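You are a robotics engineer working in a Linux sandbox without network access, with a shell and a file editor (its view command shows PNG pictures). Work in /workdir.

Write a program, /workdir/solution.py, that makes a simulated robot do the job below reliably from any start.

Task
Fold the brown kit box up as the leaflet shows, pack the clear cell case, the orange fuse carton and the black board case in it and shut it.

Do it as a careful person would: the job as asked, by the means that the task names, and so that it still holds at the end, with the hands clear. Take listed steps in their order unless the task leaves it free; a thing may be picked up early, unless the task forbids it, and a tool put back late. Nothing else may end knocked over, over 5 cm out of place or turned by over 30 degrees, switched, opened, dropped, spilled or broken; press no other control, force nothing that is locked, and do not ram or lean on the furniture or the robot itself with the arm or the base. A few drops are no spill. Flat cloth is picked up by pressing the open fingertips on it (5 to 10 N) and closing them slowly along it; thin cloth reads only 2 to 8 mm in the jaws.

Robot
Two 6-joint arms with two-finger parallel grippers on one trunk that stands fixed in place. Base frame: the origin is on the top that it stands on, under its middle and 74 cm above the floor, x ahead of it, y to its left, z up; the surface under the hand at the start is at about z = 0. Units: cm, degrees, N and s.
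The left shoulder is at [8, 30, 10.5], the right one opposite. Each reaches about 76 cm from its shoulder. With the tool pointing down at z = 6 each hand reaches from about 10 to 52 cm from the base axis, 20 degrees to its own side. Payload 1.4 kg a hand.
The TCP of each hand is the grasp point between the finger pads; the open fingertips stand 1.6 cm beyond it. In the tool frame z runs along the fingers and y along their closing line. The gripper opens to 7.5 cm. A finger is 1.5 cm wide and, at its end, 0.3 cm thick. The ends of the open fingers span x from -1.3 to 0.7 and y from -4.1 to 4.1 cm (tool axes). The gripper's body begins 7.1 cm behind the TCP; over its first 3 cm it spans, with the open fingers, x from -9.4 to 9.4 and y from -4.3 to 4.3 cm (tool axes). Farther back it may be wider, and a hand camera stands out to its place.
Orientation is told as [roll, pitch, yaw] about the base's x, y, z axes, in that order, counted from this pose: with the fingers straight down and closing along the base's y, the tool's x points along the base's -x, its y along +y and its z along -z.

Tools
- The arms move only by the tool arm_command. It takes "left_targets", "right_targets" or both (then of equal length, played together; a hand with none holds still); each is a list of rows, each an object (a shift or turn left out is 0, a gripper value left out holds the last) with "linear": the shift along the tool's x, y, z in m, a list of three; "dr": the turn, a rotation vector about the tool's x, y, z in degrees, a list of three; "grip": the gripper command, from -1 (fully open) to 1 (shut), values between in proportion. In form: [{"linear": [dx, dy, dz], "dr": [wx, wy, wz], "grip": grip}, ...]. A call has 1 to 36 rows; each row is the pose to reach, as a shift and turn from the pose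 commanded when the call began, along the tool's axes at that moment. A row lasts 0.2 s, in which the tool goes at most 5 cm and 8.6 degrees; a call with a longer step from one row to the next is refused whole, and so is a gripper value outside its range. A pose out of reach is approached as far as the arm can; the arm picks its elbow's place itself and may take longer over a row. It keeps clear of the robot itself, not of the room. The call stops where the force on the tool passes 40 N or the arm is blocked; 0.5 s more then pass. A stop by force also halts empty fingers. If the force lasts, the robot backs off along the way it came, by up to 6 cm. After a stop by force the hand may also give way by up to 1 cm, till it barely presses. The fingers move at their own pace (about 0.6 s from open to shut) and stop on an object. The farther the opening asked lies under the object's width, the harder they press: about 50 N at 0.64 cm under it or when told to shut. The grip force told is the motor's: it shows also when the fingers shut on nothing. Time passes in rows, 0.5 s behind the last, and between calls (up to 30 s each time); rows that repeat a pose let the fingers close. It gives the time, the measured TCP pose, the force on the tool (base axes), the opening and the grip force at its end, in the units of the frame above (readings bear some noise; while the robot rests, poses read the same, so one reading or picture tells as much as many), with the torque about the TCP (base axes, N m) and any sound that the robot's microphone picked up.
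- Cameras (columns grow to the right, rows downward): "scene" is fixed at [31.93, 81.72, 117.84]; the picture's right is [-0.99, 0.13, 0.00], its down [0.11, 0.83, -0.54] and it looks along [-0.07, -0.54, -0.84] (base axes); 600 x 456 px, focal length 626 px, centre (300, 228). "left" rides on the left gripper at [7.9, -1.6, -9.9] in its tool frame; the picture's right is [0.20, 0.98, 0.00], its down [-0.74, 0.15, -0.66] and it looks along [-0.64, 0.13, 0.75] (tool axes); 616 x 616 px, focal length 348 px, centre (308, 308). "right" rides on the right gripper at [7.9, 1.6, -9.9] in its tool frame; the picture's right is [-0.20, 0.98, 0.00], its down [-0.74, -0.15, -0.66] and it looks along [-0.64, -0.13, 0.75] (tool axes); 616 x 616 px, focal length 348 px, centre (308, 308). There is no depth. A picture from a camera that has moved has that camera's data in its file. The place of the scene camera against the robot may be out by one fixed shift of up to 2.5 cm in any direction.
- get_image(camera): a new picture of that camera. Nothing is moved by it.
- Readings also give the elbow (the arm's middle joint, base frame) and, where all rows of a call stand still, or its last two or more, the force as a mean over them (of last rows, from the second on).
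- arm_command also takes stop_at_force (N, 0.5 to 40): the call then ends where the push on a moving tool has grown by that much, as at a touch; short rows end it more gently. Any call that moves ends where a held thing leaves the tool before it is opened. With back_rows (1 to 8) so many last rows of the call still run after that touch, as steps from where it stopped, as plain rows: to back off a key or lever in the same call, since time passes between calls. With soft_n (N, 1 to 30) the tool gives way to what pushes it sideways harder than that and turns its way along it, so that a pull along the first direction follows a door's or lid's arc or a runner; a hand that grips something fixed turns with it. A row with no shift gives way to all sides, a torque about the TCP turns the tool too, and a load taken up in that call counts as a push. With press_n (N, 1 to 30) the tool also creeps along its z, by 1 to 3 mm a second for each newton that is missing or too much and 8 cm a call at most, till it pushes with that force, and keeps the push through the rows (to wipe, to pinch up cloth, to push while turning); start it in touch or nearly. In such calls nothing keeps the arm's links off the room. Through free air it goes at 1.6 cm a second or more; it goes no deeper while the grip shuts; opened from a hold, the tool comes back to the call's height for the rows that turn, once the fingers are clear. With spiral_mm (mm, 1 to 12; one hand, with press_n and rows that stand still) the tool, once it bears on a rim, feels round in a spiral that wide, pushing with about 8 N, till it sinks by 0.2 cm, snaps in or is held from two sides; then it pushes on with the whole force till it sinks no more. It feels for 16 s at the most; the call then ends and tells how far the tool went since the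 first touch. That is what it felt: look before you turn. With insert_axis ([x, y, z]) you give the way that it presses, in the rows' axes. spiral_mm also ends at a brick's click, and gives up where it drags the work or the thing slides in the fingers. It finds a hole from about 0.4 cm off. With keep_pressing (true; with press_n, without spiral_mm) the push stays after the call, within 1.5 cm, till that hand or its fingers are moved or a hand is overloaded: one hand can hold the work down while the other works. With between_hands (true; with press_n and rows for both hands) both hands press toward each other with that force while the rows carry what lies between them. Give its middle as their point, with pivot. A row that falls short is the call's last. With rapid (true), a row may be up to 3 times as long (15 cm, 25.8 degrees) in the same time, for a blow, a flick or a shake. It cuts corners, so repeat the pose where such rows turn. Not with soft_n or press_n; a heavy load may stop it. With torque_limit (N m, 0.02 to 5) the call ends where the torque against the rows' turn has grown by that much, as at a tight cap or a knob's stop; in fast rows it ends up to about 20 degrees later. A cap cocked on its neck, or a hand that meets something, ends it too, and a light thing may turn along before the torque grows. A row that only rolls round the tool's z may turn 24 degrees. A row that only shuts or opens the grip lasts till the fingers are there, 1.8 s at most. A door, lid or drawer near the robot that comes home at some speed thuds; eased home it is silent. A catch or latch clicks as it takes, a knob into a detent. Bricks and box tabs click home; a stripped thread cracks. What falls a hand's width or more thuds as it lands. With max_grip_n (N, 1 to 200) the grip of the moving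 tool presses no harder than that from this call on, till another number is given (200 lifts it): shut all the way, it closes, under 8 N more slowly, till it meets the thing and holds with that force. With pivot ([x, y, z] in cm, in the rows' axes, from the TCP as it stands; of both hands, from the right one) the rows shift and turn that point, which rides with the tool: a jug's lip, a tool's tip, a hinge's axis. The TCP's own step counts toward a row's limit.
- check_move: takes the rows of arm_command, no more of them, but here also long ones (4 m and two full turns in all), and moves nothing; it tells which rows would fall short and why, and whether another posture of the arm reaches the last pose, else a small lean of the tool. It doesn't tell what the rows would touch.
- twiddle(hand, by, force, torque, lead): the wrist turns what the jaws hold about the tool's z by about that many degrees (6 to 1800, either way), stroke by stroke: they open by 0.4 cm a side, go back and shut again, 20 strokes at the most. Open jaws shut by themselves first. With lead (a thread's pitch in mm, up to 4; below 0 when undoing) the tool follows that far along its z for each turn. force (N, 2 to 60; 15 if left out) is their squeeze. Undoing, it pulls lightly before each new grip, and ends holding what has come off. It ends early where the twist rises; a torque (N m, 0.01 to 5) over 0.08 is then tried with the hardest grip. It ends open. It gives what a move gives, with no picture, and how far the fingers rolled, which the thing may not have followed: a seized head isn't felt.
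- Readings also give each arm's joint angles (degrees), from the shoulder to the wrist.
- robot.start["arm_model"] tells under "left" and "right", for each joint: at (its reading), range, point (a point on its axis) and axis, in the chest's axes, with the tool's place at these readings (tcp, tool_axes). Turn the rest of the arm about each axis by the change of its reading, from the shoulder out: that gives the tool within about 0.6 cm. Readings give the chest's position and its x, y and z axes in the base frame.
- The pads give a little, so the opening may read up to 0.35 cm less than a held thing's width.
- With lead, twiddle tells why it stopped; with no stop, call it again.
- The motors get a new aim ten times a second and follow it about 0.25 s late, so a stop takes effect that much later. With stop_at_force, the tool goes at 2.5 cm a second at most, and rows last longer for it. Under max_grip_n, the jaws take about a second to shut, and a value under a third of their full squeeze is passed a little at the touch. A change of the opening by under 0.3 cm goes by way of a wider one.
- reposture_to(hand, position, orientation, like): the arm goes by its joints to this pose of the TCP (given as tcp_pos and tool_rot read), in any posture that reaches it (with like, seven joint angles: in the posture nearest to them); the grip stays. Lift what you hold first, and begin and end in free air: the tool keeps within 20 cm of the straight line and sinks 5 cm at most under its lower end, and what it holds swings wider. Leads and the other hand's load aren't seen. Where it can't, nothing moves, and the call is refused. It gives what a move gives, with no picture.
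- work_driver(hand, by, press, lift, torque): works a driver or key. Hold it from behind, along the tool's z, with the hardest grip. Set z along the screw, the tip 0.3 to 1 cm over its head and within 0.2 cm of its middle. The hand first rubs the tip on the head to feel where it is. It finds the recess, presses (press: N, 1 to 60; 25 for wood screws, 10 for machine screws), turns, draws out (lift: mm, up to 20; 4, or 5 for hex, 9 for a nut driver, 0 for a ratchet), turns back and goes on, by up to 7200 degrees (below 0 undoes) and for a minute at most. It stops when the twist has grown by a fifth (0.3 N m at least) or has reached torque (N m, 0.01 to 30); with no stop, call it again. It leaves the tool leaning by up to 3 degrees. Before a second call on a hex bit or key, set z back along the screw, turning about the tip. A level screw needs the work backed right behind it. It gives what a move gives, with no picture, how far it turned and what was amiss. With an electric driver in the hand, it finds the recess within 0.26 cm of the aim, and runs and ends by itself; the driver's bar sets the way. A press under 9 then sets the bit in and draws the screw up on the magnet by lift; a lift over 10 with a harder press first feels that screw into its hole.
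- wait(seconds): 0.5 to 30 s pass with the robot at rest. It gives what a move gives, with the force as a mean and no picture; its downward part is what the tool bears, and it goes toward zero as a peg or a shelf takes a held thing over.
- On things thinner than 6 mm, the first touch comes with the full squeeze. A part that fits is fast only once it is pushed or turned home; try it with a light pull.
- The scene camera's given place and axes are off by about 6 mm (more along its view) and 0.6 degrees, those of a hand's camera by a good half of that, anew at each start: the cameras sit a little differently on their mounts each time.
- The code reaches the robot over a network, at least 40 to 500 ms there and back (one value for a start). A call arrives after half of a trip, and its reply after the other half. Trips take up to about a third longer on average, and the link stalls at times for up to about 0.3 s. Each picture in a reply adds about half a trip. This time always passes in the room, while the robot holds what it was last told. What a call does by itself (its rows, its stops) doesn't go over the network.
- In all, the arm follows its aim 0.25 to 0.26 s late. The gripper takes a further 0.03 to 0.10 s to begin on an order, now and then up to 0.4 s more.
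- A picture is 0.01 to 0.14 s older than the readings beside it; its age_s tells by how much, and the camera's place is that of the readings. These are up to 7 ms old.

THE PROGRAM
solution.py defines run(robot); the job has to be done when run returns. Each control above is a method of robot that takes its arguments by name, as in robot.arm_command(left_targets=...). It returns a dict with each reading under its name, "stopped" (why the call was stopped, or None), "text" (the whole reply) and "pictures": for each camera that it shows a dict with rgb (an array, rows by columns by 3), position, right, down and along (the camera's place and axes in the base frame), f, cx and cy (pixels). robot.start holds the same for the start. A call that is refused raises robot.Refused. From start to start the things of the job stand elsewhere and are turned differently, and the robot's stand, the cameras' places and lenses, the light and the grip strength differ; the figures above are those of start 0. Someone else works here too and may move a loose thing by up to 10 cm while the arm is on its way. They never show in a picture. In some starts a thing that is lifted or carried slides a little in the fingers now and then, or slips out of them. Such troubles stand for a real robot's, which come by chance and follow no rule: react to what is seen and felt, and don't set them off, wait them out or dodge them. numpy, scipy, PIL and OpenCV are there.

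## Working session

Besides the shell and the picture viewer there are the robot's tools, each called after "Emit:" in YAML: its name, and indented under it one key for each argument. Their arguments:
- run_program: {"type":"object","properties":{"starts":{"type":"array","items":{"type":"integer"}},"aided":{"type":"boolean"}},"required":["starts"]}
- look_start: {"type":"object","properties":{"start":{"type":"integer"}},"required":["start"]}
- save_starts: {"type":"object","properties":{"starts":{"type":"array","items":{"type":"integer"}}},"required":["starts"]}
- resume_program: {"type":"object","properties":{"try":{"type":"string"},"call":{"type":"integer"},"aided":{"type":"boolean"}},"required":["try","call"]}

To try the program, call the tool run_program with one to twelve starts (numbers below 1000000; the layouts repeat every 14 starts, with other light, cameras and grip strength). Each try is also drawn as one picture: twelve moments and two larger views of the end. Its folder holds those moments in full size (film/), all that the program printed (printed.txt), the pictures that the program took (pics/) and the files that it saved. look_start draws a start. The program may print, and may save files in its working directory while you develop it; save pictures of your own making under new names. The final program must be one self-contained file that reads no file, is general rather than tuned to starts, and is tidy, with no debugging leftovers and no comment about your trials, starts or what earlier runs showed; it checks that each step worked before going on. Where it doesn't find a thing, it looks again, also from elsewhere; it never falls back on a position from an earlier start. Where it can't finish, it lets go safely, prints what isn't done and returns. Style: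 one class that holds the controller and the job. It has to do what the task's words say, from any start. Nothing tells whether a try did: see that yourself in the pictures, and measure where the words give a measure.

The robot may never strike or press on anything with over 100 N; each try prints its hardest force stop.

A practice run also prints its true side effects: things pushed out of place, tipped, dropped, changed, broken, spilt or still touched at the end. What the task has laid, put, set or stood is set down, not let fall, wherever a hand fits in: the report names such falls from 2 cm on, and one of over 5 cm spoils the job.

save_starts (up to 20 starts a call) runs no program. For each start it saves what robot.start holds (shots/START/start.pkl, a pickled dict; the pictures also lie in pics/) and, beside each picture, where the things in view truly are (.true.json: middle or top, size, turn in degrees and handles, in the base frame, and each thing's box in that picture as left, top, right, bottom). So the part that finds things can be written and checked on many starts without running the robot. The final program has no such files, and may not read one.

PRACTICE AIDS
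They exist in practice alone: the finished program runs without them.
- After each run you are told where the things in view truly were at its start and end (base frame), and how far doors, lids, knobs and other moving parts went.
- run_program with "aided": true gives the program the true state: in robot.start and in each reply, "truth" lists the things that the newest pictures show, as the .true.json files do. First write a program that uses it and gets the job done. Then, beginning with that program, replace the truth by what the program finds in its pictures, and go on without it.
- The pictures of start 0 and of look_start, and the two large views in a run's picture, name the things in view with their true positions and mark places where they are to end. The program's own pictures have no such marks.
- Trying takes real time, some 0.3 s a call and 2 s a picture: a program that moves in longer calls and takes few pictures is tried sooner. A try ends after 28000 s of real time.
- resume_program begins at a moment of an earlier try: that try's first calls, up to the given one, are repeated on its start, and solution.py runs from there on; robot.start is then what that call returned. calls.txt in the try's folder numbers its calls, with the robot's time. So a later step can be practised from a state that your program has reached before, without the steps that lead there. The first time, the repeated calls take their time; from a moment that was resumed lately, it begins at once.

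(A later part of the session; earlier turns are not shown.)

Emit:
run_program:
  starts: [0]
  aided: true

```text
start 0: the program ran to its end; ended at 10 s after 14 calls; force stops 0; side effects: none; picture: runs/002_start0/film.png
truly, at the start (base frame, cm): brown kit box middle [15.8, 15.2, 0.2], turned -101.0 degrees; clear cell case middle [25.3, 37.8, 1.2], turned -162.0 degrees; orange fuse carton middle [34.7, 31.0, 1.4], turned -146.0 degrees; black board case middle [9.0, -10.8, 1.1], turned -166.0 degrees; brown kit box left lid wing middle [34.0, 22.0, 0.2], turned to 0.0 degrees (shut 90.0, open 0.0); brown kit box left back ear middle [26.1, 24.5, 0.2], turned to 0.0 degrees (shut 90.0, open 0.0); brown kit box lid flap middle [39.1, 10.7, 0.2], turned to 0.0 degrees (shut 90.0, open 0.0); brown kit box lid middle [31.8, 12.1, 0.2], turned to -0.0 degrees (shut 90.0, open 0.0); brown kit box left side middle [18.0, 26.1, 0.2], turned to 0.0 degrees (shut 90.0, open 0.0); brown kit box back wall middle [24.1, 13.6, 0.2], turned to -0.0 degrees (shut 90.0, open 0.0); leaflet middle [49.3, -5.3, 13.3], turned -136.0 degrees; brown kit box left front ear middle [9.6, 27.7, 0.2], turned to 0.0 degrees (shut 90.0, open 0.0); brown kit box front wall middle [7.6, 16.8, 0.2], turned to -0.0 degrees (shut 90.0, open 0.0); brown kit box right side middle [13.7, 4.3, 0.2], turned to 0.0 degrees (shut 90.0, open 0.0); brown kit box wall top middle [5.4, 17.2, 0.2], turned to -0.0 degrees (shut 90.0, open 0.0); parts bin middle [76.7, 22.3, 6.3], turned -135.0 degrees
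truly, at the end (base frame, cm): brown kit box middle [15.8, 15.2, 0.2], turned -101.0 degrees; clear cell case middle [25.3, 37.8, 1.2], turned -162.0 degrees; orange fuse carton middle [34.7, 31.0, 1.4], turned -146.0 degrees; black board case middle [9.0, -10.8, 1.1], turned -166.0 degrees; brown kit box left back ear middle [26.1, 24.5, 0.2], turned to 0.0 degrees (shut 90.0, open 0.0); brown kit box left lid wing middle [34.0, 22.0, 0.2], turned to 0.0 degrees (shut 90.0, open 0.0); brown kit box left side middle [18.0, 26.1, 0.2], turned to 0.0 degrees (shut 90.0, open 0.0); brown kit box lid middle [31.8, 12.1, 0.2], turned to -0.0 degrees (shut 90.0, open 0.0); brown kit box back wall middle [24.1, 13.6, 0.2], turned to -0.0 degrees (shut 90.0, open 0.0); brown kit box left front ear middle [9.6, 27.7, 0.2], turned to 0.0 degrees (shut 90.0, open 0.0); brown kit box lid flap middle [39.1, 10.7, 0.2], turned to 0.0 degrees (shut 90.0, open 0.0); leaflet middle [49.3, -5.3, 13.3], turned -136.0 degrees; brown kit box front wall middle [7.6, 16.8, 0.2], turned to -0.0 degrees (shut 90.0, open 0.0); brown kit box wall top middle [5.4, 17.2, 0.2], turned to -0.0 degrees (shut 90.0, open 0.0); brown kit box right lid wing middle [30.1, 2.1, 0.2], turned to 0.0 degrees (shut 90.0, open 0.0); brown kit box inner wall middle [3.2, 17.6, 0.2], turned to 0.0 degrees (shut 90.0, open 0.0)
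truly, parts that move: brown kit box left lid wing turns from 90 (shut) to 0 (open) degrees: 0 at the start, 0 to 0 on the way, 0 at the end; brown kit box left back ear turns from 90 (shut) to 0 (open) degrees: 0 at the start, 0 to 0 on the way, 0 at the end; brown kit box lid flap turns from 90 (shut) to 0 (open) degrees: 0 at the start, 0 to 0 on the way, 0 at the end; brown kit box lid turns from 90 (shut) to 0 (open) degrees: -0 at the start, -0 to -0 on the way, -0 at the end; brown kit box left side turns from 90 (shut) to 0 (open) degrees: 0 at the start, 0 to 0 on the way, 0 at the end; brown kit box back wall turns from 90 (shut) to 0 (open) degrees: -0 at the start, -0 to -0 on the way, -0 at the end; brown kit box left front ear turns from 90 (shut) to 0 (open) degrees: 0 at the start, 0 to 0 on the way, 0 at the end; brown kit box front wall turns from 90 (shut) to 0 (open) degrees: -0 at the start, -0 to -0 on the way, -0 at the end
, 31.0, 1.4], 'size': [3.2, 7.2, 2.8], 'yaw': -146.0, 'tilt': 0, 'foot_top_z': [0.0, 2.8]}
{'name': 'black board case', 'centre': [9.0, -10.8, 1.1], 'size': [4.5, 7.7, 2.2], 'yaw': -166.0, 'tilt': 0, 'foot_top_z': [0.0, 2.2]}
{'name': 'brown kit box left back ear', 'centre': [26.1, 24.5, 0.2], 'handles': [[27.5, 23.4, 0.2]], 'moves': 'turns', 'axis': [-0.19, -0.98, 0.0], 'pivot': [23.9, 25.0, 0.2], 'now': 0.0, 'shut_open': [90.0, 0.0]}
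{'name': 'brown kit box left lid wing', 'centre': [34.0, 22.0, 0.2], 'handles': [[34.9, 22.7, 0.2]], 'moves': 'turns', 'axis': [0.98, -0.19, 0.0], 'pivot': [33.4, 20.6, 0.2], 'now': 0.0, 'shut_open': [90.0, 0.0]}
{'name': 'brown kit box left side', 'centre': [18.0, 26.1, 0.2], 'moves': 'turns', 'axis': [0.98, -0.19, 0.0], 'pivot': [17.6, 24.2, 0.2], 'now': 0.0, 'shut_open': [90.0, 0.0]}
{'name': 'brown kit box lid', 'centre': [31.8, 12.1, 0.2], 'moves': 'turns', 'axis': [-0.19, -0.98, 0.0], 'pivot': [26.0, 13.2, 0.2], 'now': -0.0, 'shut_open': [90.0, 0.0]}
{'name': 'brown kit box back wall', 'centre': [24.1, 13.6, 0.2], 'moves': 'turns', 'axis': [-0.19, -0.98, 0.0], 'pivot': [22.1, 14.0, 0.2], 'now': -0.0, 'shut_open': [90.0, 0.0]}
{'name': 'brown kit box left front ear', 'centre': [9.6, 27.7, 0.2], 'handles': [[7.7, 27.2, 0.2]], 'moves': 'turns', 'axis': [0.19, 0.98, 0.0], 'pivot': [12.0, 27.3, 0.2], 'now': 0.0, 'shut_open': [90.0, 0.0]}
{'name': 'brown kit box lid flap', 'centre': [39.1, 10.7, 0.2], 'handles': [[39.8, 10.6, 0.2]], 'moves': 'turns', 'axis': [-0.19, -0.98, 0.0], 'pivot': [37.6, 11.0, 0.2], 'now': 0.0, 'shut_open': [90.0, 0.0]}
{'name': 'leaflet', 'centre': [49.3, -5.3, 13.3], 'size': [42.0, 19.3, 26.5], 'yaw': -136.0, 'tilt': 0, 'foot_top_z': [0.0, 26.5]}
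{'name': 'brown kit box front wall', 'centre': [7.6, 16.8, 0.2], 'moves': 'turns', 'axis': [0.19, 0.98, 0.0], 'pivot': [9.6, 16.4, 0.2], 'now': -0.0, 'shut_open': [90.0, 0.0]}
{'name': 'brown kit box wall top', 'centre': [5.4, 17.2, 0.2], 'moves': 'turns', 'axis': [0.19, 0.98, 0.0], 'pivot': [5.7, 17.1, 0.2], 'now': -0.0, 'shut_open': [90.0, 0.0]}
{'name': 'brown kit box right lid wing', 'centre': [30.1, 2.1, 0.2], 'handles': [[30.8, 1.1, 0.2]], 'moves': 'turns', 'axis': [-0.98, 0.19, 0.0], 'pivot': [30.1, 3.6, 0.2], 'now': 0.0, 'shut_open': [90.0, 0.0]}
{'name': 'brown kit box inner wall', 'centre': [3.2, 17.6, 0.2], 'handles': [[2.1, 17.8, 0.2]], 'moves': 'turns', 'axis': [0.19, 0.98, 0.0], 'pivot': [5.1, 17.3, 0.2], 'now': 0.0, 'shut_open': [90.0, 0.0]}
```

```bash
cd /workdir; ls -R runs | head -80; cat runs/002_start0/calls.txt; grep -v "^{'name" runs/002_start0/printed.txt | cut -c1-600 | head -70
```

```text
runs:
002_start0

runs/002_start0:
calls.txt
film
film.png
pics
printed.txt
solution.py

runs/002_start0/film:
00_0s.png
01_0s.png
02_5s.png
03_5s.png
04_5s.png
05_10s.png
06_10s.png
07_10s.png
08_10s.png
09_10s.png
10_10s.png
11_10s.png

runs/002_start0/pics:
000_left.json
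000_left.png
000_right.json
000_right.png
000_scene.json
000_scene.png
005_left.json
005_left.png
009_left.json
009_left.png
012_left.json
012_left.png
016_scene.json
016_scene.png
1 0.1 s check_move
2 1.1 s arm_command
3 1.3 s check_move
4 3.7 s arm_command
5 3.8 s get_image
6 4.0 s check_move
7 5.2 s arm_command
8 5.3 s get_image
9 5.5 s check_move
10 7.1 s arm_command
11 7.3 s get_image
12 7.5 s check_move
13 10.3 s arm_command
14 10.4 s get_image
3.13.15 (main, Aug  5 2026, 12:25:43) [GCC 15.3.0] /workdir/runs/002_start0 ['.link', 'solution.py', 'printed.txt', 'pics']
['Refused', 'start']
check {'stopped': None, 'text': 'left hand would fall short: row 2, 3, 4, 5 (row 2: joint 4 at its end (1 is at the shoulder); short by 2.0 cm and 0.0 degrees; no clear posture reaches the last pose from here; it does with the tool turned by [0.0, -30.0, 0.0] degrees about the base axes)', 'left hand would fall short': 'row 2, 3, 4, 5 (row 2: joint 4 at its end (1 is at the shoulder); short by 2.0 cm and 0.0 degrees; no clear posture reaches the last pose from here; it does with the tool turned by [0.0, -30.0, 0.0] degrees about the base axes)', 'truth': [{'name': 'brown kit box', 'centre': [1
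GO left [35. 25. 25.] [0, 0, 0] 0.8305454254150391
time_s: 1.1
left_tcp_pos: [38.5, 28.44, 15.37]
left_tool_rot: [-0.5, 0.5, 0.0]
left_ft_force: [3.2, -0.1, 1.5]
left_wrist_torque: [-0.06, -0.01, -0.02]
left_gripper_width: 7.5
left_gripper_force: 0.1
left_joint angles: [2.2, 23.0, 0.0, 70.3, 87.1, 89.5, 2.2]
left_elbow: [18.42, 29.4, 34.77]
left hand out of reach, approached as far as the arm can: row 2 (row 2: joint 4 at its end (1 is at the shoulder); short by 1.9 cm and 0.0 degrees)
right_tcp_pos: [30.83, -29.46, 18.21]
right_tool_rot: [1.1, -29.2, -0.4]
right_ft_force: [0.1, 0.5, -0.9]
right_wrist_torque: [-0.04, -0.03, 0.03]
right_gripper_width: 7.51
right_gripper_force: 0.1
right_joint angles: [0.7, -21.1, 0.0, 110.7, 61.3, 89.5, 1.0]
right_elbow: [-1.55, -30.02, 35.22]
left joints allow a turn about the tool's z of: [120.0, -120.0]
chest position: [-0.0, -0.01, 10.52]
chest axes: [[1.0, 0.0, 0.0], [0.0, 1.0, 0.0], [0.0, 0.0, 1.0]]
['stopped', 'text', 'time_s', 'left_tcp_pos', 'left_tool_rot', 'left_ft_force', 'left_wrist_torque', 'left_gripper_width', 'left_gripper_force', 'left_joint angles', 'left_elbow', 'left hand out of reach, approached as far as the arm can', 'right_tcp_pos', 'right_tool_rot', 'right_ft_force', 'right_wrist_torque', 'right_gripper_width', 'right_gripper_force', 'right_joint angles', 'right_elbow', "left joints allow a turn about the tool's z of", 'chest position', 'chest axes', 'truth', 'pictures'] []
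check {'stopped': None, 'text': 'every row is in reach', 'every row is in reach': '', 'truth': [{'name': 'brown kit box', 'centre': [15.8, 15.2, 0.2], 'size': [18.3, 12.8, 0.3], 'yaw': -101.0, 'tilt': 0, 'foot_top_z': [0.0, 0.3]}, {'name': 'clear cell case', 'centre': [25.3, 37.8, 1.2], 'size': [4.4, 7.4, 2.3], 'yaw': -162.0, 'tilt': 0, 'foot_top_z': [0.0, 2.3]}, {'name': 'orange fuse carton', 'centre': [34.7, 31.0, 1.4], 'size': [3.2, 7.2, 2.8], 'yaw': -146.0, 'tilt': 0, 'foot_top_z': [0.0, 2.8]}, {'name': 'black board case', 'centre': [9.0, -10.8, 1.1], 'size': [4.5, 7.7, 2.2], 'yaw': -166.0
GO left [33. 15. 22.] [0, -35, -46] 1.8535490036010742
time_s: 3.7
left_tcp_pos: [36.41, 18.45, 12.74]
left_tool_rot: [-0.6, -34.2, -44.5]
left_ft_force: [3.5, 0.3, 3.1]
left_wrist_torque: [0.08, 0.12, 0.09]
left_gripper_width: 7.5
left_gripper_force: 0.0
left_joint angles: [15.6, -7.5, 0.0, 114.3, 42.8, 73.6, -24.7]
left_elbow: [4.57, 30.42, 36.77]
right_tcp_pos: [30.83, -29.46, 18.21]
right_tool_rot: [1.1, -29.2, -0.4]
right_ft_force: [0.6, 0.4, 0.4]
right_wrist_torque: [0.0, 0.03, 0.02]
right_gripper_width: 7.51
right_gripper_force: 0.1
right_joint angles: [0.7, -21.1, 0.0, 110.7, 61.3, 89.5, 1.0]
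right_elbow: [-1.55, -30.02, 35.22]
left joints allow a turn about the tool's z of: [90.0, -150.0]
chest position: [-0.0, -0.01, 10.52]
chest axes: [[1.0, 0.0, 0.0], [0.0, 1.0, 0.0], [0.0, 0.0, 1.0]]
['stopped', 'text', 'time_s', 'left_tcp_pos', 'left_tool_rot', 'left_ft_force', 'left_wrist_torque', 'left_gripper_width', 'left_gripper_force', 'left_joint angles', 'left_elbow', 'right_tcp_pos', 'right_tool_rot', 'right_ft_force', 'right_wrist_torque', 'right_gripper_width', 'right_gripper_force', 'right_joint angles', 'right_elbow', "left joints allow a turn about the tool's z of", 'chest position', 'chest axes', 'truth', 'pictures'] []
check {'stopped': None, 'text': 'every row is in reach', 'every row is in reach': '', 'truth': [{'name': 'brown kit box', 'centre': [15.8, 15.2, 0.2], 'size': [18.3, 12.8, 0.3], 'yaw': -101.0, 'tilt': 0, 'foot_top_z': [0.0, 0.3]}, {'name': 'clear cell case', 'centre': [25.3, 37.8, 1.2], 'size': [4.4, 7.4, 2.3], 'yaw': -162.0, 'tilt': 0, 'foot_top_z': [0.0, 2.3]}, {'name': 'orange fuse carton', 'centre': [34.7, 31.0, 1.4], 'size': [3.2, 7.2, 2.8], 'yaw': -146.0, 'tilt': 0, 'foot_top_z': [0.0, 2.8]}, {'name': 'black board case', 'centre': [9.0, -10.8, 1.1], 'size': [4.5, 7.7, 2.2], 'yaw': -166.0
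GO left [38.  8. 24.] [0, -30, -46] 1.2130000591278076
time_s: 5.2
left_tcp_pos: [41.43, 11.68, 15.09]
left_tool_rot: [-0.6, -31.1, -45.8]
left_ft_force: [-6.6, 4.2, -3.9]
left_wrist_torque: [-0.09, -0.1, -0.09]
left_gripper_width: 7.5
left_gripper_force: 0.1
left_joint angles: [24.6, 10.0, 0.0, 90.2, 50.6, 78.7, -18.4]
left_elbow: [11.97, 27.08, 36.53]
right_tcp_pos: [30.83, -29.46, 18.21]
right_tool_rot: [1.1, -29.2, -0.4]
right_ft_force: [0.7, 0.5, 1.0]
right_wrist_torque: [0.03, -0.02, 0.0]
right_gripper_width: 7.51
right_gripper_force: 0.0
right_joint angles: [0.7, -21.1, 0.0, 110.7, 61.3, 89.5, 1.0]
right_elbow: [-1.55, -30.02, 35.22]
left joints allow a turn about the tool's z of: [100.0, -140.0]
chest position: [-0.0, -0.01, 10.52]
```

View /workdir/runs/002_start0/film.png

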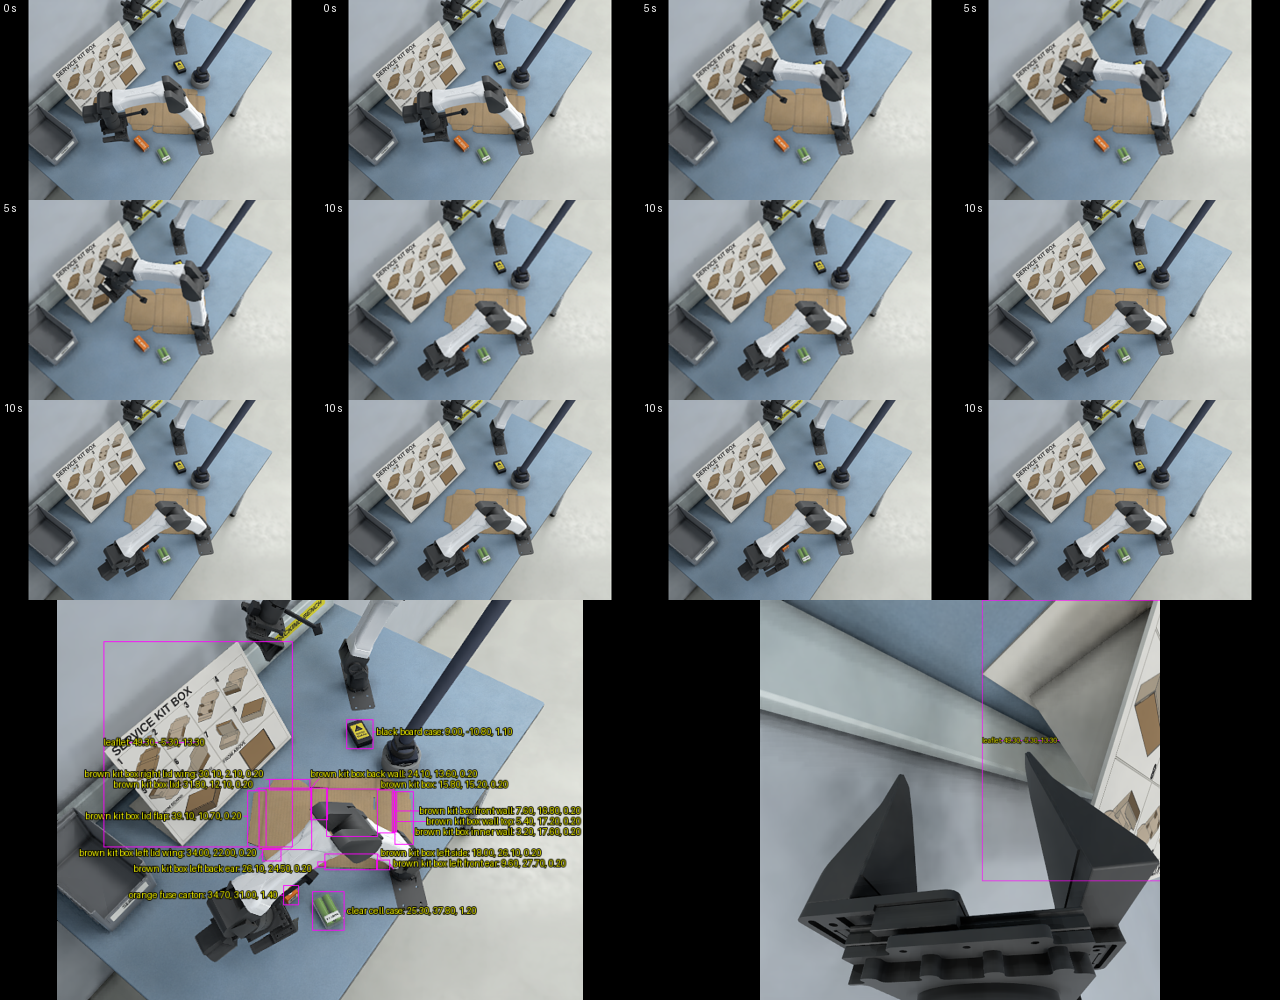

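```bash
cd /workdir; python3 -c "
from PIL import Image
W=Image.new('RGB',(616*3,616))
for i,n in enumerate(['005','009','012']):
    W.paste(Image.open(f'runs/002_start0/pics/{n}_left.png').rotate(180),(616*i,0))
W.save('pics/a.png')
"
```

```text
(no output)
```

View /workdir/pics/a.png

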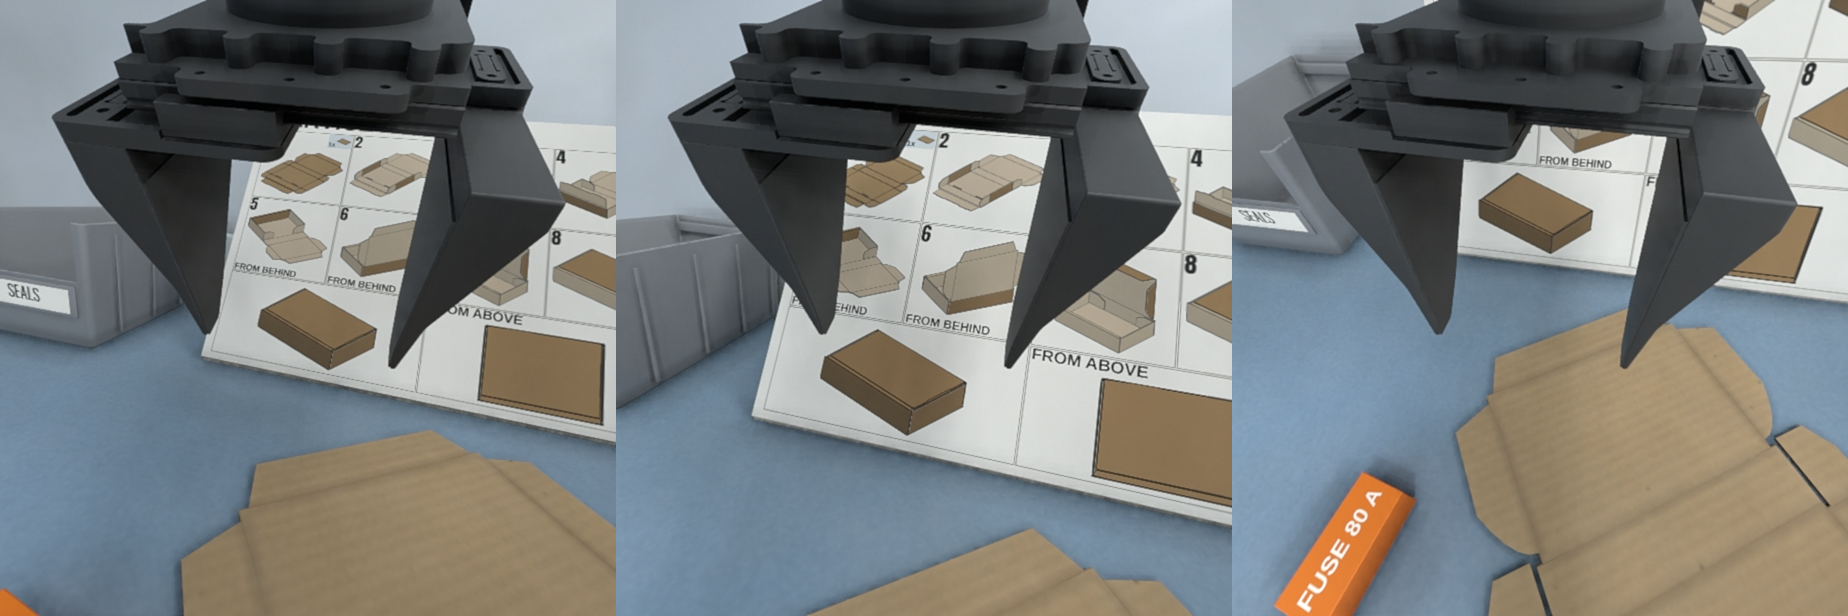

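```bash
mkdir -p /workdir/dev; cd /workdir; cat > dev/kin.py <<'E'
import numpy as np
from scipy.spatial.transform import Rotation as Rot
R0=np.diag([-1.,1,-1])
def rpy(r): return Rot.from_euler('xyz',r,degrees=True).as_matrix()@R0
def to_rpy(R): return Rot.from_matrix(R@R0).as_euler('xyz',degrees=True)
def rot(a,deg):
    a=np.asarray(a,float); a=a/np.linalg.norm(a); t=np.radians(deg)
    K=np.array([[0,-a[2],a[1]],[a[2],0,-a[0]],[-a[1],a[0],0]])
    return np.eye(3)+np.sin(t)*K+(1-np.cos(t))*K@K
J=[0,1,3,4,5,6]
class Arm:
    def __init__(s,start,h):
        m=start['arm_model'][h]; c=np.array(start['chest position'])
        s.at=np.array(m['at'])[J]; s.rng=np.array(m['range'])[J]
        s.pt=np.array(m['point'])[J]+c; s.ax=np.array(m['axis'])[J]; s.ax/=np.linalg.norm(s.ax,axis=1)[:,None]
        s.tcp=np.array(m['tcp'])+c; s.R=np.array(m['tool_axes']).T
        u,_,v=np.linalg.svd(s.R); s.R=u@v
    def fk(s,q,full=False):
        R=np.eye(3); t=np.zeros(3); P=[];A=[]
        for i in range(6):
            P.append(R@s.pt[i]+t); A.append(R@s.ax[i])
            Ri=rot(s.ax[i],q[i]-s.at[i]); t=t+R@(s.pt[i]-Ri@s.pt[i]); R=R@Ri
        p=R@s.tcp+t
        if full: return p,R@s.R,np.array(P),np.array(A)
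        return p,R@s.R
    def ik(s,p,R,q0,it=40):
        q=np.array(q0,float)
        for _ in range(it):
            pp,RR,P,A=s.fk(q,True)
            e=np.r_[p-pp,15*Rot.from_matrix(R@RR.T).as_rotvec()]
            if np.linalg.norm(e)<0.01: break
            Jm=np.vstack([np.cross(A,pp-P).T,15*A.T])
            dq=np.degrees(np.linalg.solve(Jm.T@Jm+1.0*np.eye(6),Jm.T@e))
            dq*=min(1,20/np.abs(dq).max())
            q=np.clip(q+dq,s.rng[:,0],s.rng[:,1])
        return q,np.linalg.norm(e)
E
python3 - <<'E'
import sys,pickle,re; sys.path.insert(0,'/workdir/dev')
from kin import *
np.set_printoptions(precision=2,suppress=True,linewidth=150)
s=pickle.load(open('/workdir/shots/0/start.pkl','rb'))
a=Arm(s,'left')
for q,p,r in [([2.2, 23.0, 0.0, 70.3, 87.1, 89.5, 2.2],[38.5, 28.44, 15.37],[-0.5, 0.5, 0.0]),([15.6, -7.5, 0.0, 114.3, 42.8, 73.6, -24.7],[36.41, 18.45, 12.74],[-0.6, -34.2, -44.5]),([24.6, 10.0, 0.0, 90.2, 50.6, 78.7, -18.4],[41.43, 11.68, 15.09],[-0.6, -31.1, -45.8])]:
    pp,R=a.fk(np.array(q)[J]); print(pp-p,to_rpy(R)-r)
for h in ('left','right'):
  a=Arm(s,h)
  p,R,P,A=a.fk([0,0,90,0,90,0],True); print(p,to_rpy(R));print(P);print(A)
E
```

```text
[ 0.02 -0.01  0.04] [ 0.02 -0.09  0.01]
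[-0.02  0.01  0.01] [-0.07  0.04 -0.07]
[-0.02  0.01  0.03] [ 0.05 -0.03  0.01]
[56.53 29.99 38.52] [-170.1   -89.99  170.11]
[[ 6.   29.99  6.43]
 [ 8.   29.99 10.52]
 [ 8.   29.99 36.93]
 [32.5  29.99 42.92]
 [39.9  30.   46.87]
 [43.42 29.99 42.91]]
[[ 0.  0. -1.]
 [-0.  1.  0.]
 [-0.  1. -0.]
 [-0.  1. -0.]
 [-0. -0.  1.]
 [-1. -0. -0.]]
[ 56.53 -30.    38.53] [-155.5   -89.99  155.5 ]
[[  6.   -30.01   6.43]
 [  8.   -30.    10.52]
 [  8.   -30.    36.92]
 [ 32.5  -30.    42.93]
 [ 39.9  -30.01  46.88]
 [ 43.43 -30.01  42.93]]
[[ 0.  0.  1.]
 [-0.  1.  0.]
 [-0.  1.  0.]
 [-0.  1. -0.]
 [ 0.  0. -1.]
 [ 1. -0.  0.]]
```

```bash
cd /workdir; cat > dev/rig.py <<'E'
import numpy as np, json, pickle, sys
from kin import *
np.set_printoptions(precision=2,suppress=True,linewidth=170)
HS=('left','right')
class Rig:
    def __init__(s,robot,logname='log.txt'):
        s.r=robot; s.o=robot.start; s.logf=open(logname,'w'); s.n=0
        if 'arm_model' in robot.start: st=robot.start
        else: st=pickle.load(open('/workdir/shots/0/start.pkl','rb'))
        s.arm={h:Arm(st,h) for h in HS}
        s.cmd={h:s.pose(h) for h in HS}
    def log(s,*a): print(*a,file=s.logf,flush=True)
    def pose(s,h): return np.array(s.o[h+'_tcp_pos']),rpy(s.o[h+'_tool_rot'])
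    def q(s,h): return np.array(s.o[h+'_joint angles'])[J]
    def F(s,h): return np.array(s.o[h+'_ft_force'])
    def state(s,h):
        o=s.o; return f"{h[0]} p{np.array(o[h+'_tcp_pos'])} r{np.array(o[h+'_tool_rot'])} F{s.F(h)} w{o[h+'_gripper_width']} q{s.q(h)}"
    def path(s,h,poses,v=3.,w=7.):
        p0,Ra=s.cmd[h]; out=[]
        for t in poses:
            p,Rb=np.array(t[0],float),t[1]; g=t[2] if len(t)>2 else None
            rv=Rot.from_matrix(Ra.T@Rb).as_rotvec()
            n=max(1,int(np.ceil(max(np.linalg.norm(p-p0)/v,np.degrees(np.linalg.norm(rv))/w)-1e-6)))
            for i in range(1,n+1): out.append((p0+(p-p0)*i/n,Ra@Rot.from_rotvec(rv*i/n).as_matrix(),g))
            p0,Ra=p,Rb
        return out
    def play(s,paths,**kw):
        n=max(len(p) for p in paths.values())
        paths={h:p+[p[-1]]*(n-len(p)) for h,p in paths.items()}
        for k in range(0,n,36):
            args={}
            for h,P in paths.items():
                p0,Ra=s.cmd[h]; rows=[]
                for p,R,g in P[k:k+36]:
                    r=dict(linear=[float(x) for x in Ra.T@(p-p0)/100],dr=[float(x) for x in Rot.from_matrix(Ra.T@R).as_rotvec(degrees=True)])
                    if g is not None: r['grip']=float(g)
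                    rows.append(r)
                args[h+'_targets']=rows
            s.o=o=s.r.arm_command(**args,**kw); s.n+=1
            extra=[l for l in o['text'].split('\n') if not l.startswith(('time_s','left_','right_','chest','left joints allow','right joints allow'))]
            bad=bool(o['stopped']) or 'out of reach' in o['text']
            for h,P in paths.items():
                s.cmd[h]=s.pose(h) if bad else P[k:k+36][-1][:2]
                s.log(f"#{s.n} t{o['time_s']}",s.state(h),'aim',P[k:k+36][-1][0],to_rpy(P[k:k+36][-1][1]))
            if extra or bad: s.log('    ',o['stopped'],extra)
            if bad: return False
        return True
    def go(s,h,p,R=None,g=None,v=3.,w=7.,**kw):
        if R is None: R=s.cmd[h][1]
        elif np.ndim(R)==1: R=rpy(R)
        return s.play({h:s.path(h,[(p,R,g)],v,w)},**kw)
    def goq(s,h,q,g=None):
        a=s.arm[h]; q0=s.q(h); q=np.array(q,float)
        n=int(np.abs(q-q0).max()/5)+1
        return s.play({h:s.path(h,[(*a.fk(q0+(q-q0)*i/n),g) for i in range(1,n+1)],4.5,8.)})
    def goj(s,h,p,R,g=None):
        if np.ndim(R)==1: R=rpy(R)
        q,e=s.arm[h].ik(np.array(p,float),R,s.q(h),80)
        if e>0.1: s.log('IK err',e,q)
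        return s.goq(h,q,g)
    def pic(s,c,name=None):
        o=s.r.get_image(camera=c); s.n+=1
        P=dict(o['pictures'][c]); P['truth']=o.get('truth'); P['o']={k:v for k,v in s.o.items() if k not in('pictures','truth','text')}
        if name: pickle.dump(P,open(name+'.pkl','wb'))
        if P['truth']: s.log(f'#{s.n} pic',c,name,{t['name'][14:]:t['now'] for t in P['truth'] if 'now' in t and abs(t['now'])>0.5},[(t['centre'],t['yaw'],t['tilt']) for t in P['truth'] if t['name']=='brown kit box'])
        return P
E
cat > solution.py <<'E'
import sys; sys.path.insert(0,'/workdir/dev')
from rig import *
def run(robot):
    g=Rig(robot)
    g.goj('right',[33,-28,24],[0,-35,0])
    for i,(p,r) in enumerate([([36,-26,28],[0,-55,8]),([38,-12,28],[0,-55,10]),([38,-12,22],[0,-45,10]),([36,-26,22],[0,-45,8]),([36,-26,33],[0,-65,8]),([38,-12,33],[0,-65,10])]):
        g.goj('right',p,r); g.r.wait(seconds=0.5); g.pic('right',f'leaf{i}')
    # blank
    g.goj('right',[33,-14,20],[0,-20,30]); g.pic('right','b0')
    g.goj('right',[30,-10,14],[0,0,45]); g.pic('right','b1')
    g.goj('right',[24,-20,12],[0,0,45]); g.pic('right','b2')
    # gripper views
    g.goj('left',[28,12,12],[0,0,-30])
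    g.goj('right',[22,-8,14],[0,-40,75]); g.pic('right','g0')
    g.goj('left',[28,12,12],[0,0,-75]); g.pic('right','g1')
    g.goj('left',[28,12,12],[0,0,15]); g.pic('right','g2')
    g.goj('left',[28,12,12],[0,0,15],1); g.r.wait(seconds=1); g.pic('right','g3'); g.pic('left','g3l')
    g.goj('left',[28,12,12],[0,0,-75],1); g.pic('right','g4')
    g.goj('left',[28,12,12],[0,0,60],1); g.pic('right','g5')
    g.goj('right',[30,-45,16],[0,-20,0]); g.pic('scene','s0')
E
```

```text
(no output)
```

Emit:
run_program:
  starts: [10]
  aided: true

```text
start 10: the program ran to its end; ended at 63 s after 42 calls; force stops 0; side effects: none; picture: runs/003_start10/film.png
truly, at the start (base frame, cm): brown kit box middle [25.0, -11.5, 0.2], turned 161.0 degrees; clear cell case middle [8.9, -9.4, 1.2], turned 170.0 degrees; brown kit box inside top [24.9, -11.6, 0.3], turned 161.0 degrees; orange fuse carton middle [22.7, 14.8, 1.4], turned 180.0 degrees; black board case middle [3.5, -47.0, 1.1], turned -43.0 degrees; brown kit box left back ear middle [32.9, -22.9, 0.2], turned to 0.0 degrees (shut 90.0, open 0.0); brown kit box left lid wing middle [29.3, -30.3, 0.2], turned to 0.0 degrees (shut 90.0, open 0.0); parts bin middle [53.5, 25.0, 6.3], turned -90.0 degrees; leaflet middle [53.8, -17.4, 13.3], turned -83.0 degrees; brown kit box left side middle [35.5, -15.0, 0.2], turned to 0.0 degrees (shut 90.0, open 0.0); brown kit box back wall middle [22.3, -19.4, 0.2], turned to -0.0 degrees (shut 90.0, open 0.0); brown kit box lid middle [19.8, -26.9, 0.2], turned to -0.0 degrees (shut 90.0, open 0.0); brown kit box left front ear middle [38.2, -7.0, 0.2], turned to 0.0 degrees (shut 90.0, open 0.0); brown kit box lid flap middle [17.5, -33.9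, 0.2], turned to 0.0 degrees (shut 90.0, open 0.0); brown kit box front wall middle [27.7, -3.5, 0.2], turned to -0.0 degrees (shut 90.0, open 0.0); brown kit box inner wall middle [29.1, 0.8, 0.2], turned to 0.0 degrees (shut 90.0, open 0.0)
truly, at the end (base frame, cm): brown kit box middle [25.0, -11.5, 0.2], turned 161.0 degrees; clear cell case middle [8.9, -9.4, 1.2], turned 170.0 degrees; brown kit box inside top [24.9, -11.6, 0.3], turned 161.0 degrees; orange fuse carton middle [22.7, 14.8, 1.4], turned 180.0 degrees; black board case middle [3.5, -47.0, 1.1], turned -43.0 degrees; brown kit box inner wall middle [29.1, 0.8, 0.2], turned to 0.0 degrees (shut 90.0, open 0.0); brown kit box wall top middle [28.4, -1.4, 0.2], turned to -0.0 degrees (shut 90.0, open 0.0); brown kit box front wall middle [27.7, -3.5, 0.2], turned to -0.0 degrees (shut 90.0, open 0.0); brown kit box right front ear middle [17.2, 0.1, 0.2], turned to 0.0 degrees (shut 90.0, open 0.0); brown kit box left lid wing middle [29.3, -30.3, 0.2], turned to 0.0 degrees (shut 90.0, open 0.0); brown kit box lid flap middle [17.5, -33.9, 0.2], turned to 0.0 degrees (shut 90.0, open 0.0); brown kit box left front ear middle [38.2, -7.0, 0.2], turned to 0.0 degrees (shut 90.0, open 0.0); brown kit box lid middle [19.8, -26.9, 0.2], turned to -0.0 degrees (shut 90.0, open 0.0); brown kit box left back ear middle [32.9, -22.9, 0.2], turned to 0.0 degrees (shut 90.0, open 0.0); brown kit box right side middle [14.5, -7.9, 0.2], turned to 0.0 degrees (shut 90.0, open 0.0); parts bin middle [52.8, 20.8, 6.3], turned -72.0 degrees
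truly, parts that move: brown kit box left back ear turns from 90 (shut) to 0 (open) degrees: 0 at the start, 0 to 0 on the way, 0 at the end; brown kit box left lid wing turns from 90 (shut) to 0 (open) degrees: 0 at the start, 0 to 0 on the way, 0 at the end; brown kit box left side turns from 90 (shut) to 0 (open) degrees: 0 at the start, 0 to 0 on the way, 0 at the end; brown kit box back wall turns from 90 (shut) to 0 (open) degrees: -0 at the start, -0 to -0 on the way, -0 at the end; brown kit box lid turns from 90 (shut) to 0 (open) degrees: -0 at the start, -0 to -0 on the way, -0 at the end; brown kit box left front ear turns from 90 (shut) to 0 (open) degrees: 0 at the start, 0 to 0 on the way, 0 at the end; brown kit box lid flap turns from 90 (shut) to 0 (open) degrees: 0 at the start, 0 to 0 on the way, 0 at the end; brown kit box front wall turns from 90 (shut) to 0 (open) degrees: -0 at the start, -0 to -0 on the way, -0 at the end
```

```bash
cd /workdir; cat runs/003_start10/log.txt | cut -c1-220; cat > dev/mont.py <<'E'
import sys,pickle,numpy as np
from PIL import Image
def load(f):
    if f.endswith('.pkl'):
        P=pickle.load(open(f,'rb')); im=Image.fromarray(P['rgb'])
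    else: im=Image.open(f).convert('RGB')
    if im.size[0]==im.size[1]: im=im.rotate(180)
    return im
if __name__=='__main__':
    out=sys.argv[1]; cols=int(sys.argv[2]); sc=float(sys.argv[3]); ims=[load(f) for f in sys.argv[4:]]
    ims=[i.resize((int(i.size[0]*sc),int(i.size[1]*sc)),Image.LANCZOS) for i in ims]
    w=max(i.size[0] for i in ims); h=max(i.size[1] for i in ims)
    W=Image.new('RGB',(w*cols,h*((len(ims)+cols-1)//cols)))
    for k,i in enumerate(ims): W.paste(i,(w*(k%cols),h*(k//cols)))
    W.save(out)
E
python3 dev/mont.py pics/a.png 3 1 runs/003_start10/leaf?.pkl
```

```text
#1 t2.5 r p[ 32.92 -28.04  23.98] r[  0.  -34.3   0.3] F[ 2.7 -1.2  4.8] w7.51 q[  5.2 -17.1  96.1  66.8  92.8   4.1] aim [ 33. -28.  24.] [  0. -35.  -0.]
#2 t4.1 r p[ 36.06 -26.31  28.09] r[  0.4 -54.4   6.8] F[ 2.1 -0.6  3.8] w7.51 q[  6.7 -25.2 102.5  48.4  89.5  -0.1] aim [ 36. -26.  28.] [  0. -55.   8.]
#3 pic right leaf0 {} [([25.0, -11.5, 0.2], 161.0, 0)]
#4 t8.0 r p[ 37.89 -12.4   27.72] r[ -0.7 -54.6  10.6] F[-3.9 -3.  -6. ] w7.51 q[ 36.9 -11.   93.5  46.  111.8  16. ] aim [ 38. -12.  28.] [  0. -55.  10.]
#5 pic right leaf1 {} [([25.0, -11.5, 0.2], 161.0, 0)]
#6 t11.2 r p[ 38.04 -12.11  22.49] r[  0.  -46.3  10.2] F[-4.  -1.3 -1.6] w7.51 q[ 35.1  -7.1  97.5  46.2 107.8  17.8] aim [ 38. -12.  22.] [  0. -45.  10.]
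#7 pic right leaf2 {} [([25.0, -11.5, 0.2], 161.0, 0)]
#8 t14.9 r p[ 36.35 -26.05  22.07] r[  0.  -45.4   7.7] F[3.6 2.4 3.8] w7.51 q[  7.3 -21.4 109.1  47.   89.7  -0.3] aim [ 36. -26.  22.] [  0.   -45.01   8.  ]
#9 pic right leaf3 {} [([25.0, -11.5, 0.2], 161.0, 0)]
#10 t18.2 r p[ 36.03 -26.04  32.24] r[  0.  -63.5   7.7] F[0.6 0.1 0.2] w7.51 q[  7.4 -28.8 100.9  44.4  89.7  -0.1] aim [ 36. -26.  33.] [  0. -65.   8.]
#11 pic right leaf4 {} [([25.0, -11.5, 0.2], 161.0, 0)]
#12 t22.1 r p[ 37.7  -12.2   32.49] r[ -1.2 -63.9  11.3] F[-2.1 -4.7 -8.1] w7.51 q[ 39.5 -14.3  91.4  42.2 116.3  13.4] aim [ 38. -12.  33.] [  0. -65.  10.]
#13 pic right leaf5 {} [([25.0, -11.5, 0.2], 161.0, 0)]
#14 t26.3 r p[ 33.12 -13.95  20.01] r[ -0.2 -20.4  29.7] F[-6.7 -3.1 -6.2] w7.51 q[30.8  2.3 84.9 72.4 90.6  1. ] aim [ 33. -14.  20.] [ -0. -20.  30.]
#15 pic right b0 {} [([25.0, -11.5, 0.2], 161.0, 0)]
#16 t28.3 r p[ 30.09 -10.21  14.15] r[-0.1 -0.3 44.2] F[-6.9 -6.8 -5.1] w7.51 q[40.1 18.4 79.3 82.  90.1 -4.2] aim [ 30. -10.  14.] [-0. -0. 45.]
#17 pic right b1 {} [([25.0, -11.5, 0.2], 161.0, 0)]
#18 t31.0 r p[ 23.94 -19.9   12.03] r[-0.1  0.8 44.8] F[4.3 4.5 3.2] w7.51 q[ 32.3  -4.4 110.1  75.1  90.3 -12.5] aim [ 23.99 -20.    12.  ] [-0.01 -0.01 45.  ]
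#19 pic right b2 {} [([25.0, -11.5, 0.2], 161.0, 0)]
#20 t33.8 l p[28.05 11.81 11.79] r[ -0.4   0.9 -30. ] F[ 2.1  0.8 -0.9] w7.53 q[38.  13.3 91.5 76.1 89.5  8. ] aim [28. 12. 12.] [ -0.  -0. -30.]
#21 t36.0 r p[22.08 -8.23 14.12] r[  0.2 -39.3  74.1] F[ 2.1 -1.3 -0.3] w7.51 q[ 46.5 -24.5 125.4  43.3  72.8 -22.1] aim [22. -8. 14.] [  0. -40.  75.]
#22 pic right g0 {} [([25.0, -11.5, 0.2], 161.0, 0)]
#23 t38.9 l p[28.06 11.93 11.75] r[ -0.6   0.3 -74.4] F[ 2.5 -2.6  0.8] w7.53 q[ 43.6  11.5  93.7  75.4  89.6 -30.8] aim [28. 12. 12.] [ -0.     0.01 -75.  ]
#24 pic right g1 {} [([25.0, -11.5, 0.2], 161.0, 0)]
#25 t43.4 l p[27.83 11.88 11.85] r[ 0.3  0.4 14.2] F[ 6.7 -3.8  3.8] w7.53 q[33.1  9.1 96.4 75.1 89.9 47.3] aim [28. 12. 12.] [ 0.  0. 15.]
#26 pic right g2 {} [([25.0, -11.5, 0.2], 161.0, 0)]
#27 t45.2 l p[27.84 11.91 11.84] r[ 0.3  0.5 14.5] F[ 1.4 -0.9 -0.5] w0.0 q[33.   9.1 96.4 75.1 89.9 47.5] aim [28. 12. 12.] [ 0.  0. 15.]
#28 pic right g3 {} [([25.0, -11.5, 0.2], 161.0, 0)]
#29 pic left g3l {} [([25.0, -11.5, 0.2], 161.0, 0)]
#30 t51.9 l p[27.96 12.27 11.91] r[ -0.1   0.2 -74.5] F[-6.3  6.2 -4.9] w0.0 q[ 43.5  10.4  94.5  75.3  90.  -31. ] aim [28. 12. 12.] [ -0.   0. -75.]
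#31 pic right g4 {} [([25.0, -11.5, 0.2], 161.0, 0)]
#32 t58.1 l p[28.   11.97 11.85] r[ 0.6  0.  59.1] F[ 3.2 -3.5  1.3] w0.0 q[ 30.4   2.6 103.5  74.6  90.   89.6] aim [28. 12. 12.] [ 0.    0.01 59.99]
#33 pic right g5 {} [([25.0, -11.5, 0.2], 161.0, 0)]
#34 t62.8 r p[ 30.07 -44.7   15.92] r[  0.2 -20.7   0.2] F[-2.3  2.2 -2.8] w7.51 q[-33.5  -5.4 101.7  66.4  78.6 -32. ] aim [ 29.99 -45.    16.  ] [ -0.01 -20.02   0.  ]
#35 pic scene s0 {} [([25.0, -11.5, 0.2], 161.0, 0)]
```

View /workdir/pics/a.png

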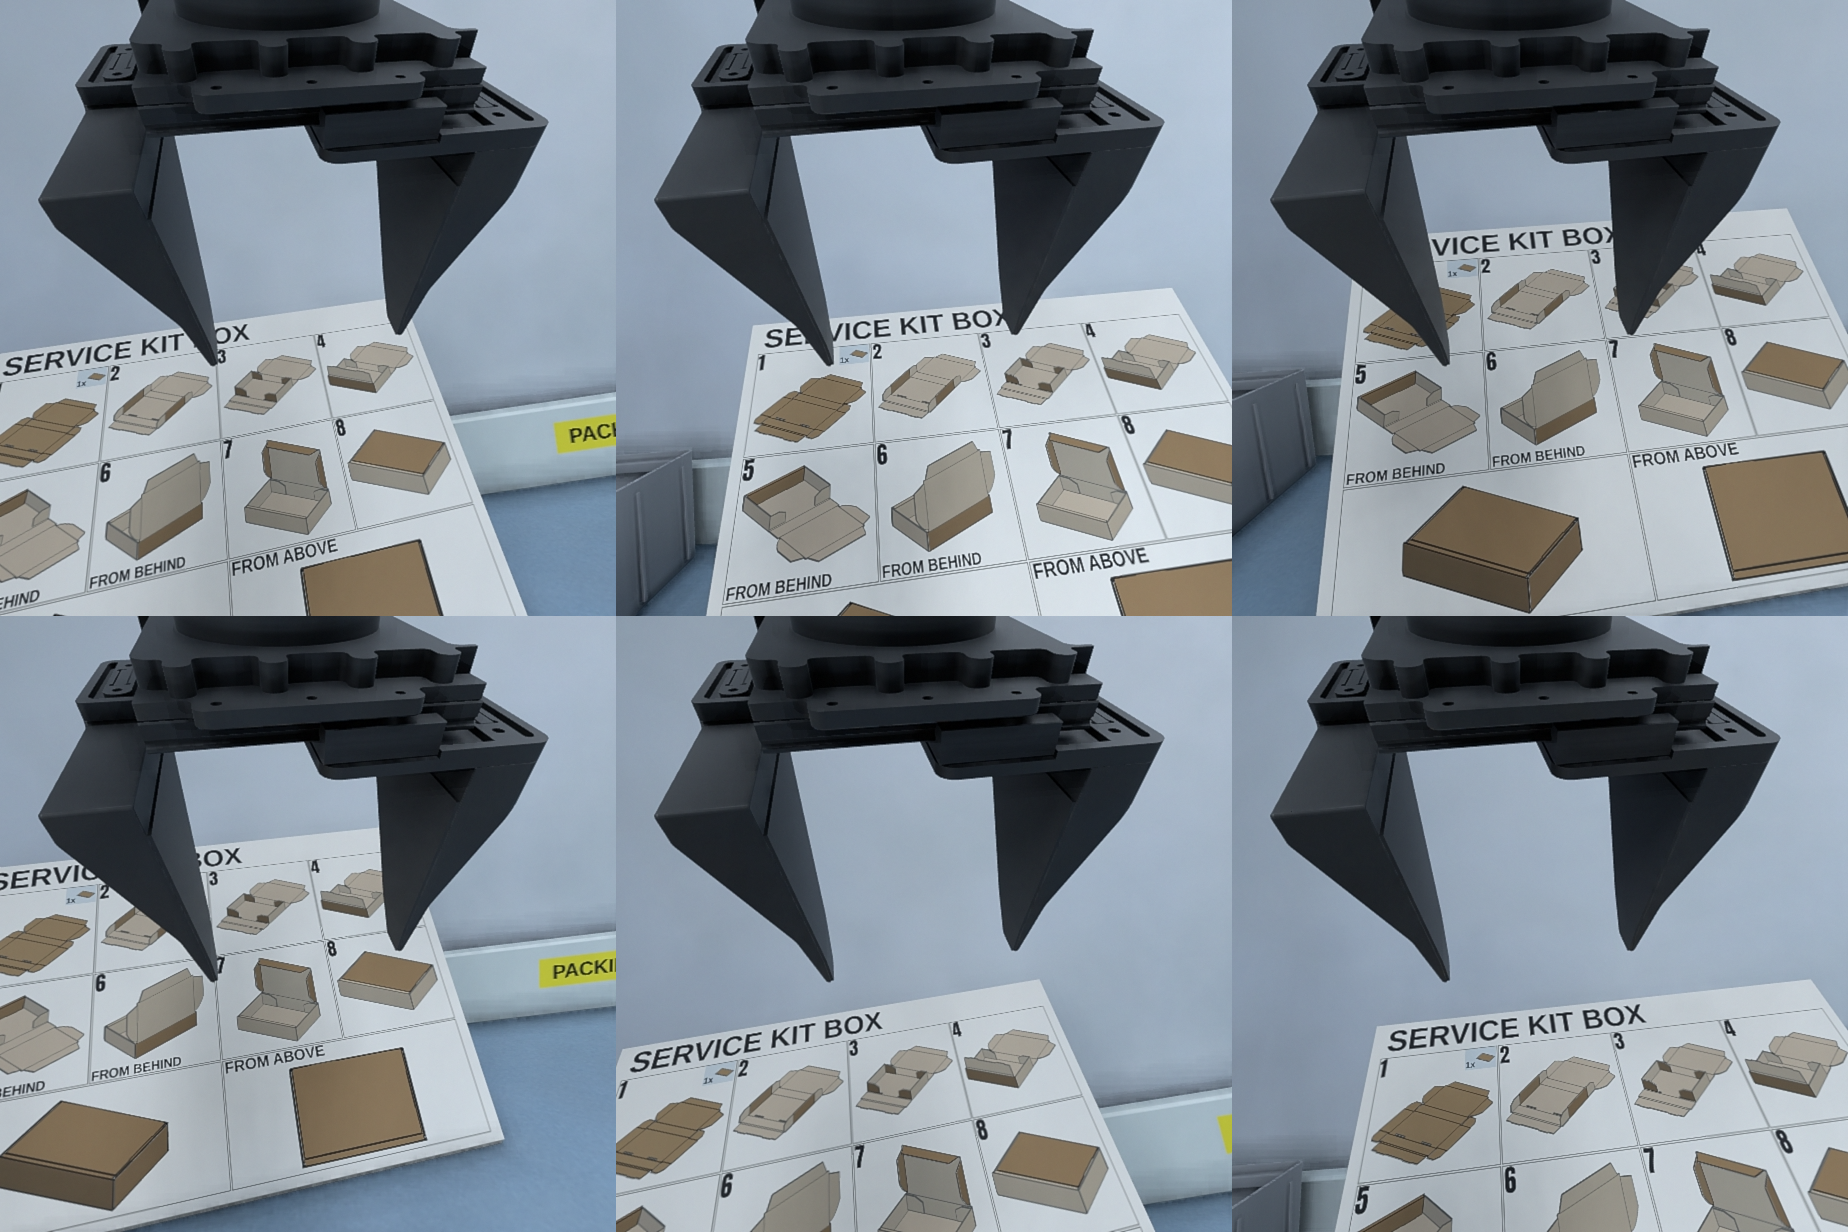

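```bash
cd /workdir; python3 - <<'E'
import sys; sys.path.insert(0,'dev')
from mont import *
a=load('runs/003_start10/leaf1.pkl').crop((110,320,616,600)).resize((1518,840),Image.BICUBIC)
a.save('pics/a.png')
E
python3 dev/mont.py pics/b.png 3 0.8 runs/003_start10/g?.pkl
```

```text
(no output)
```

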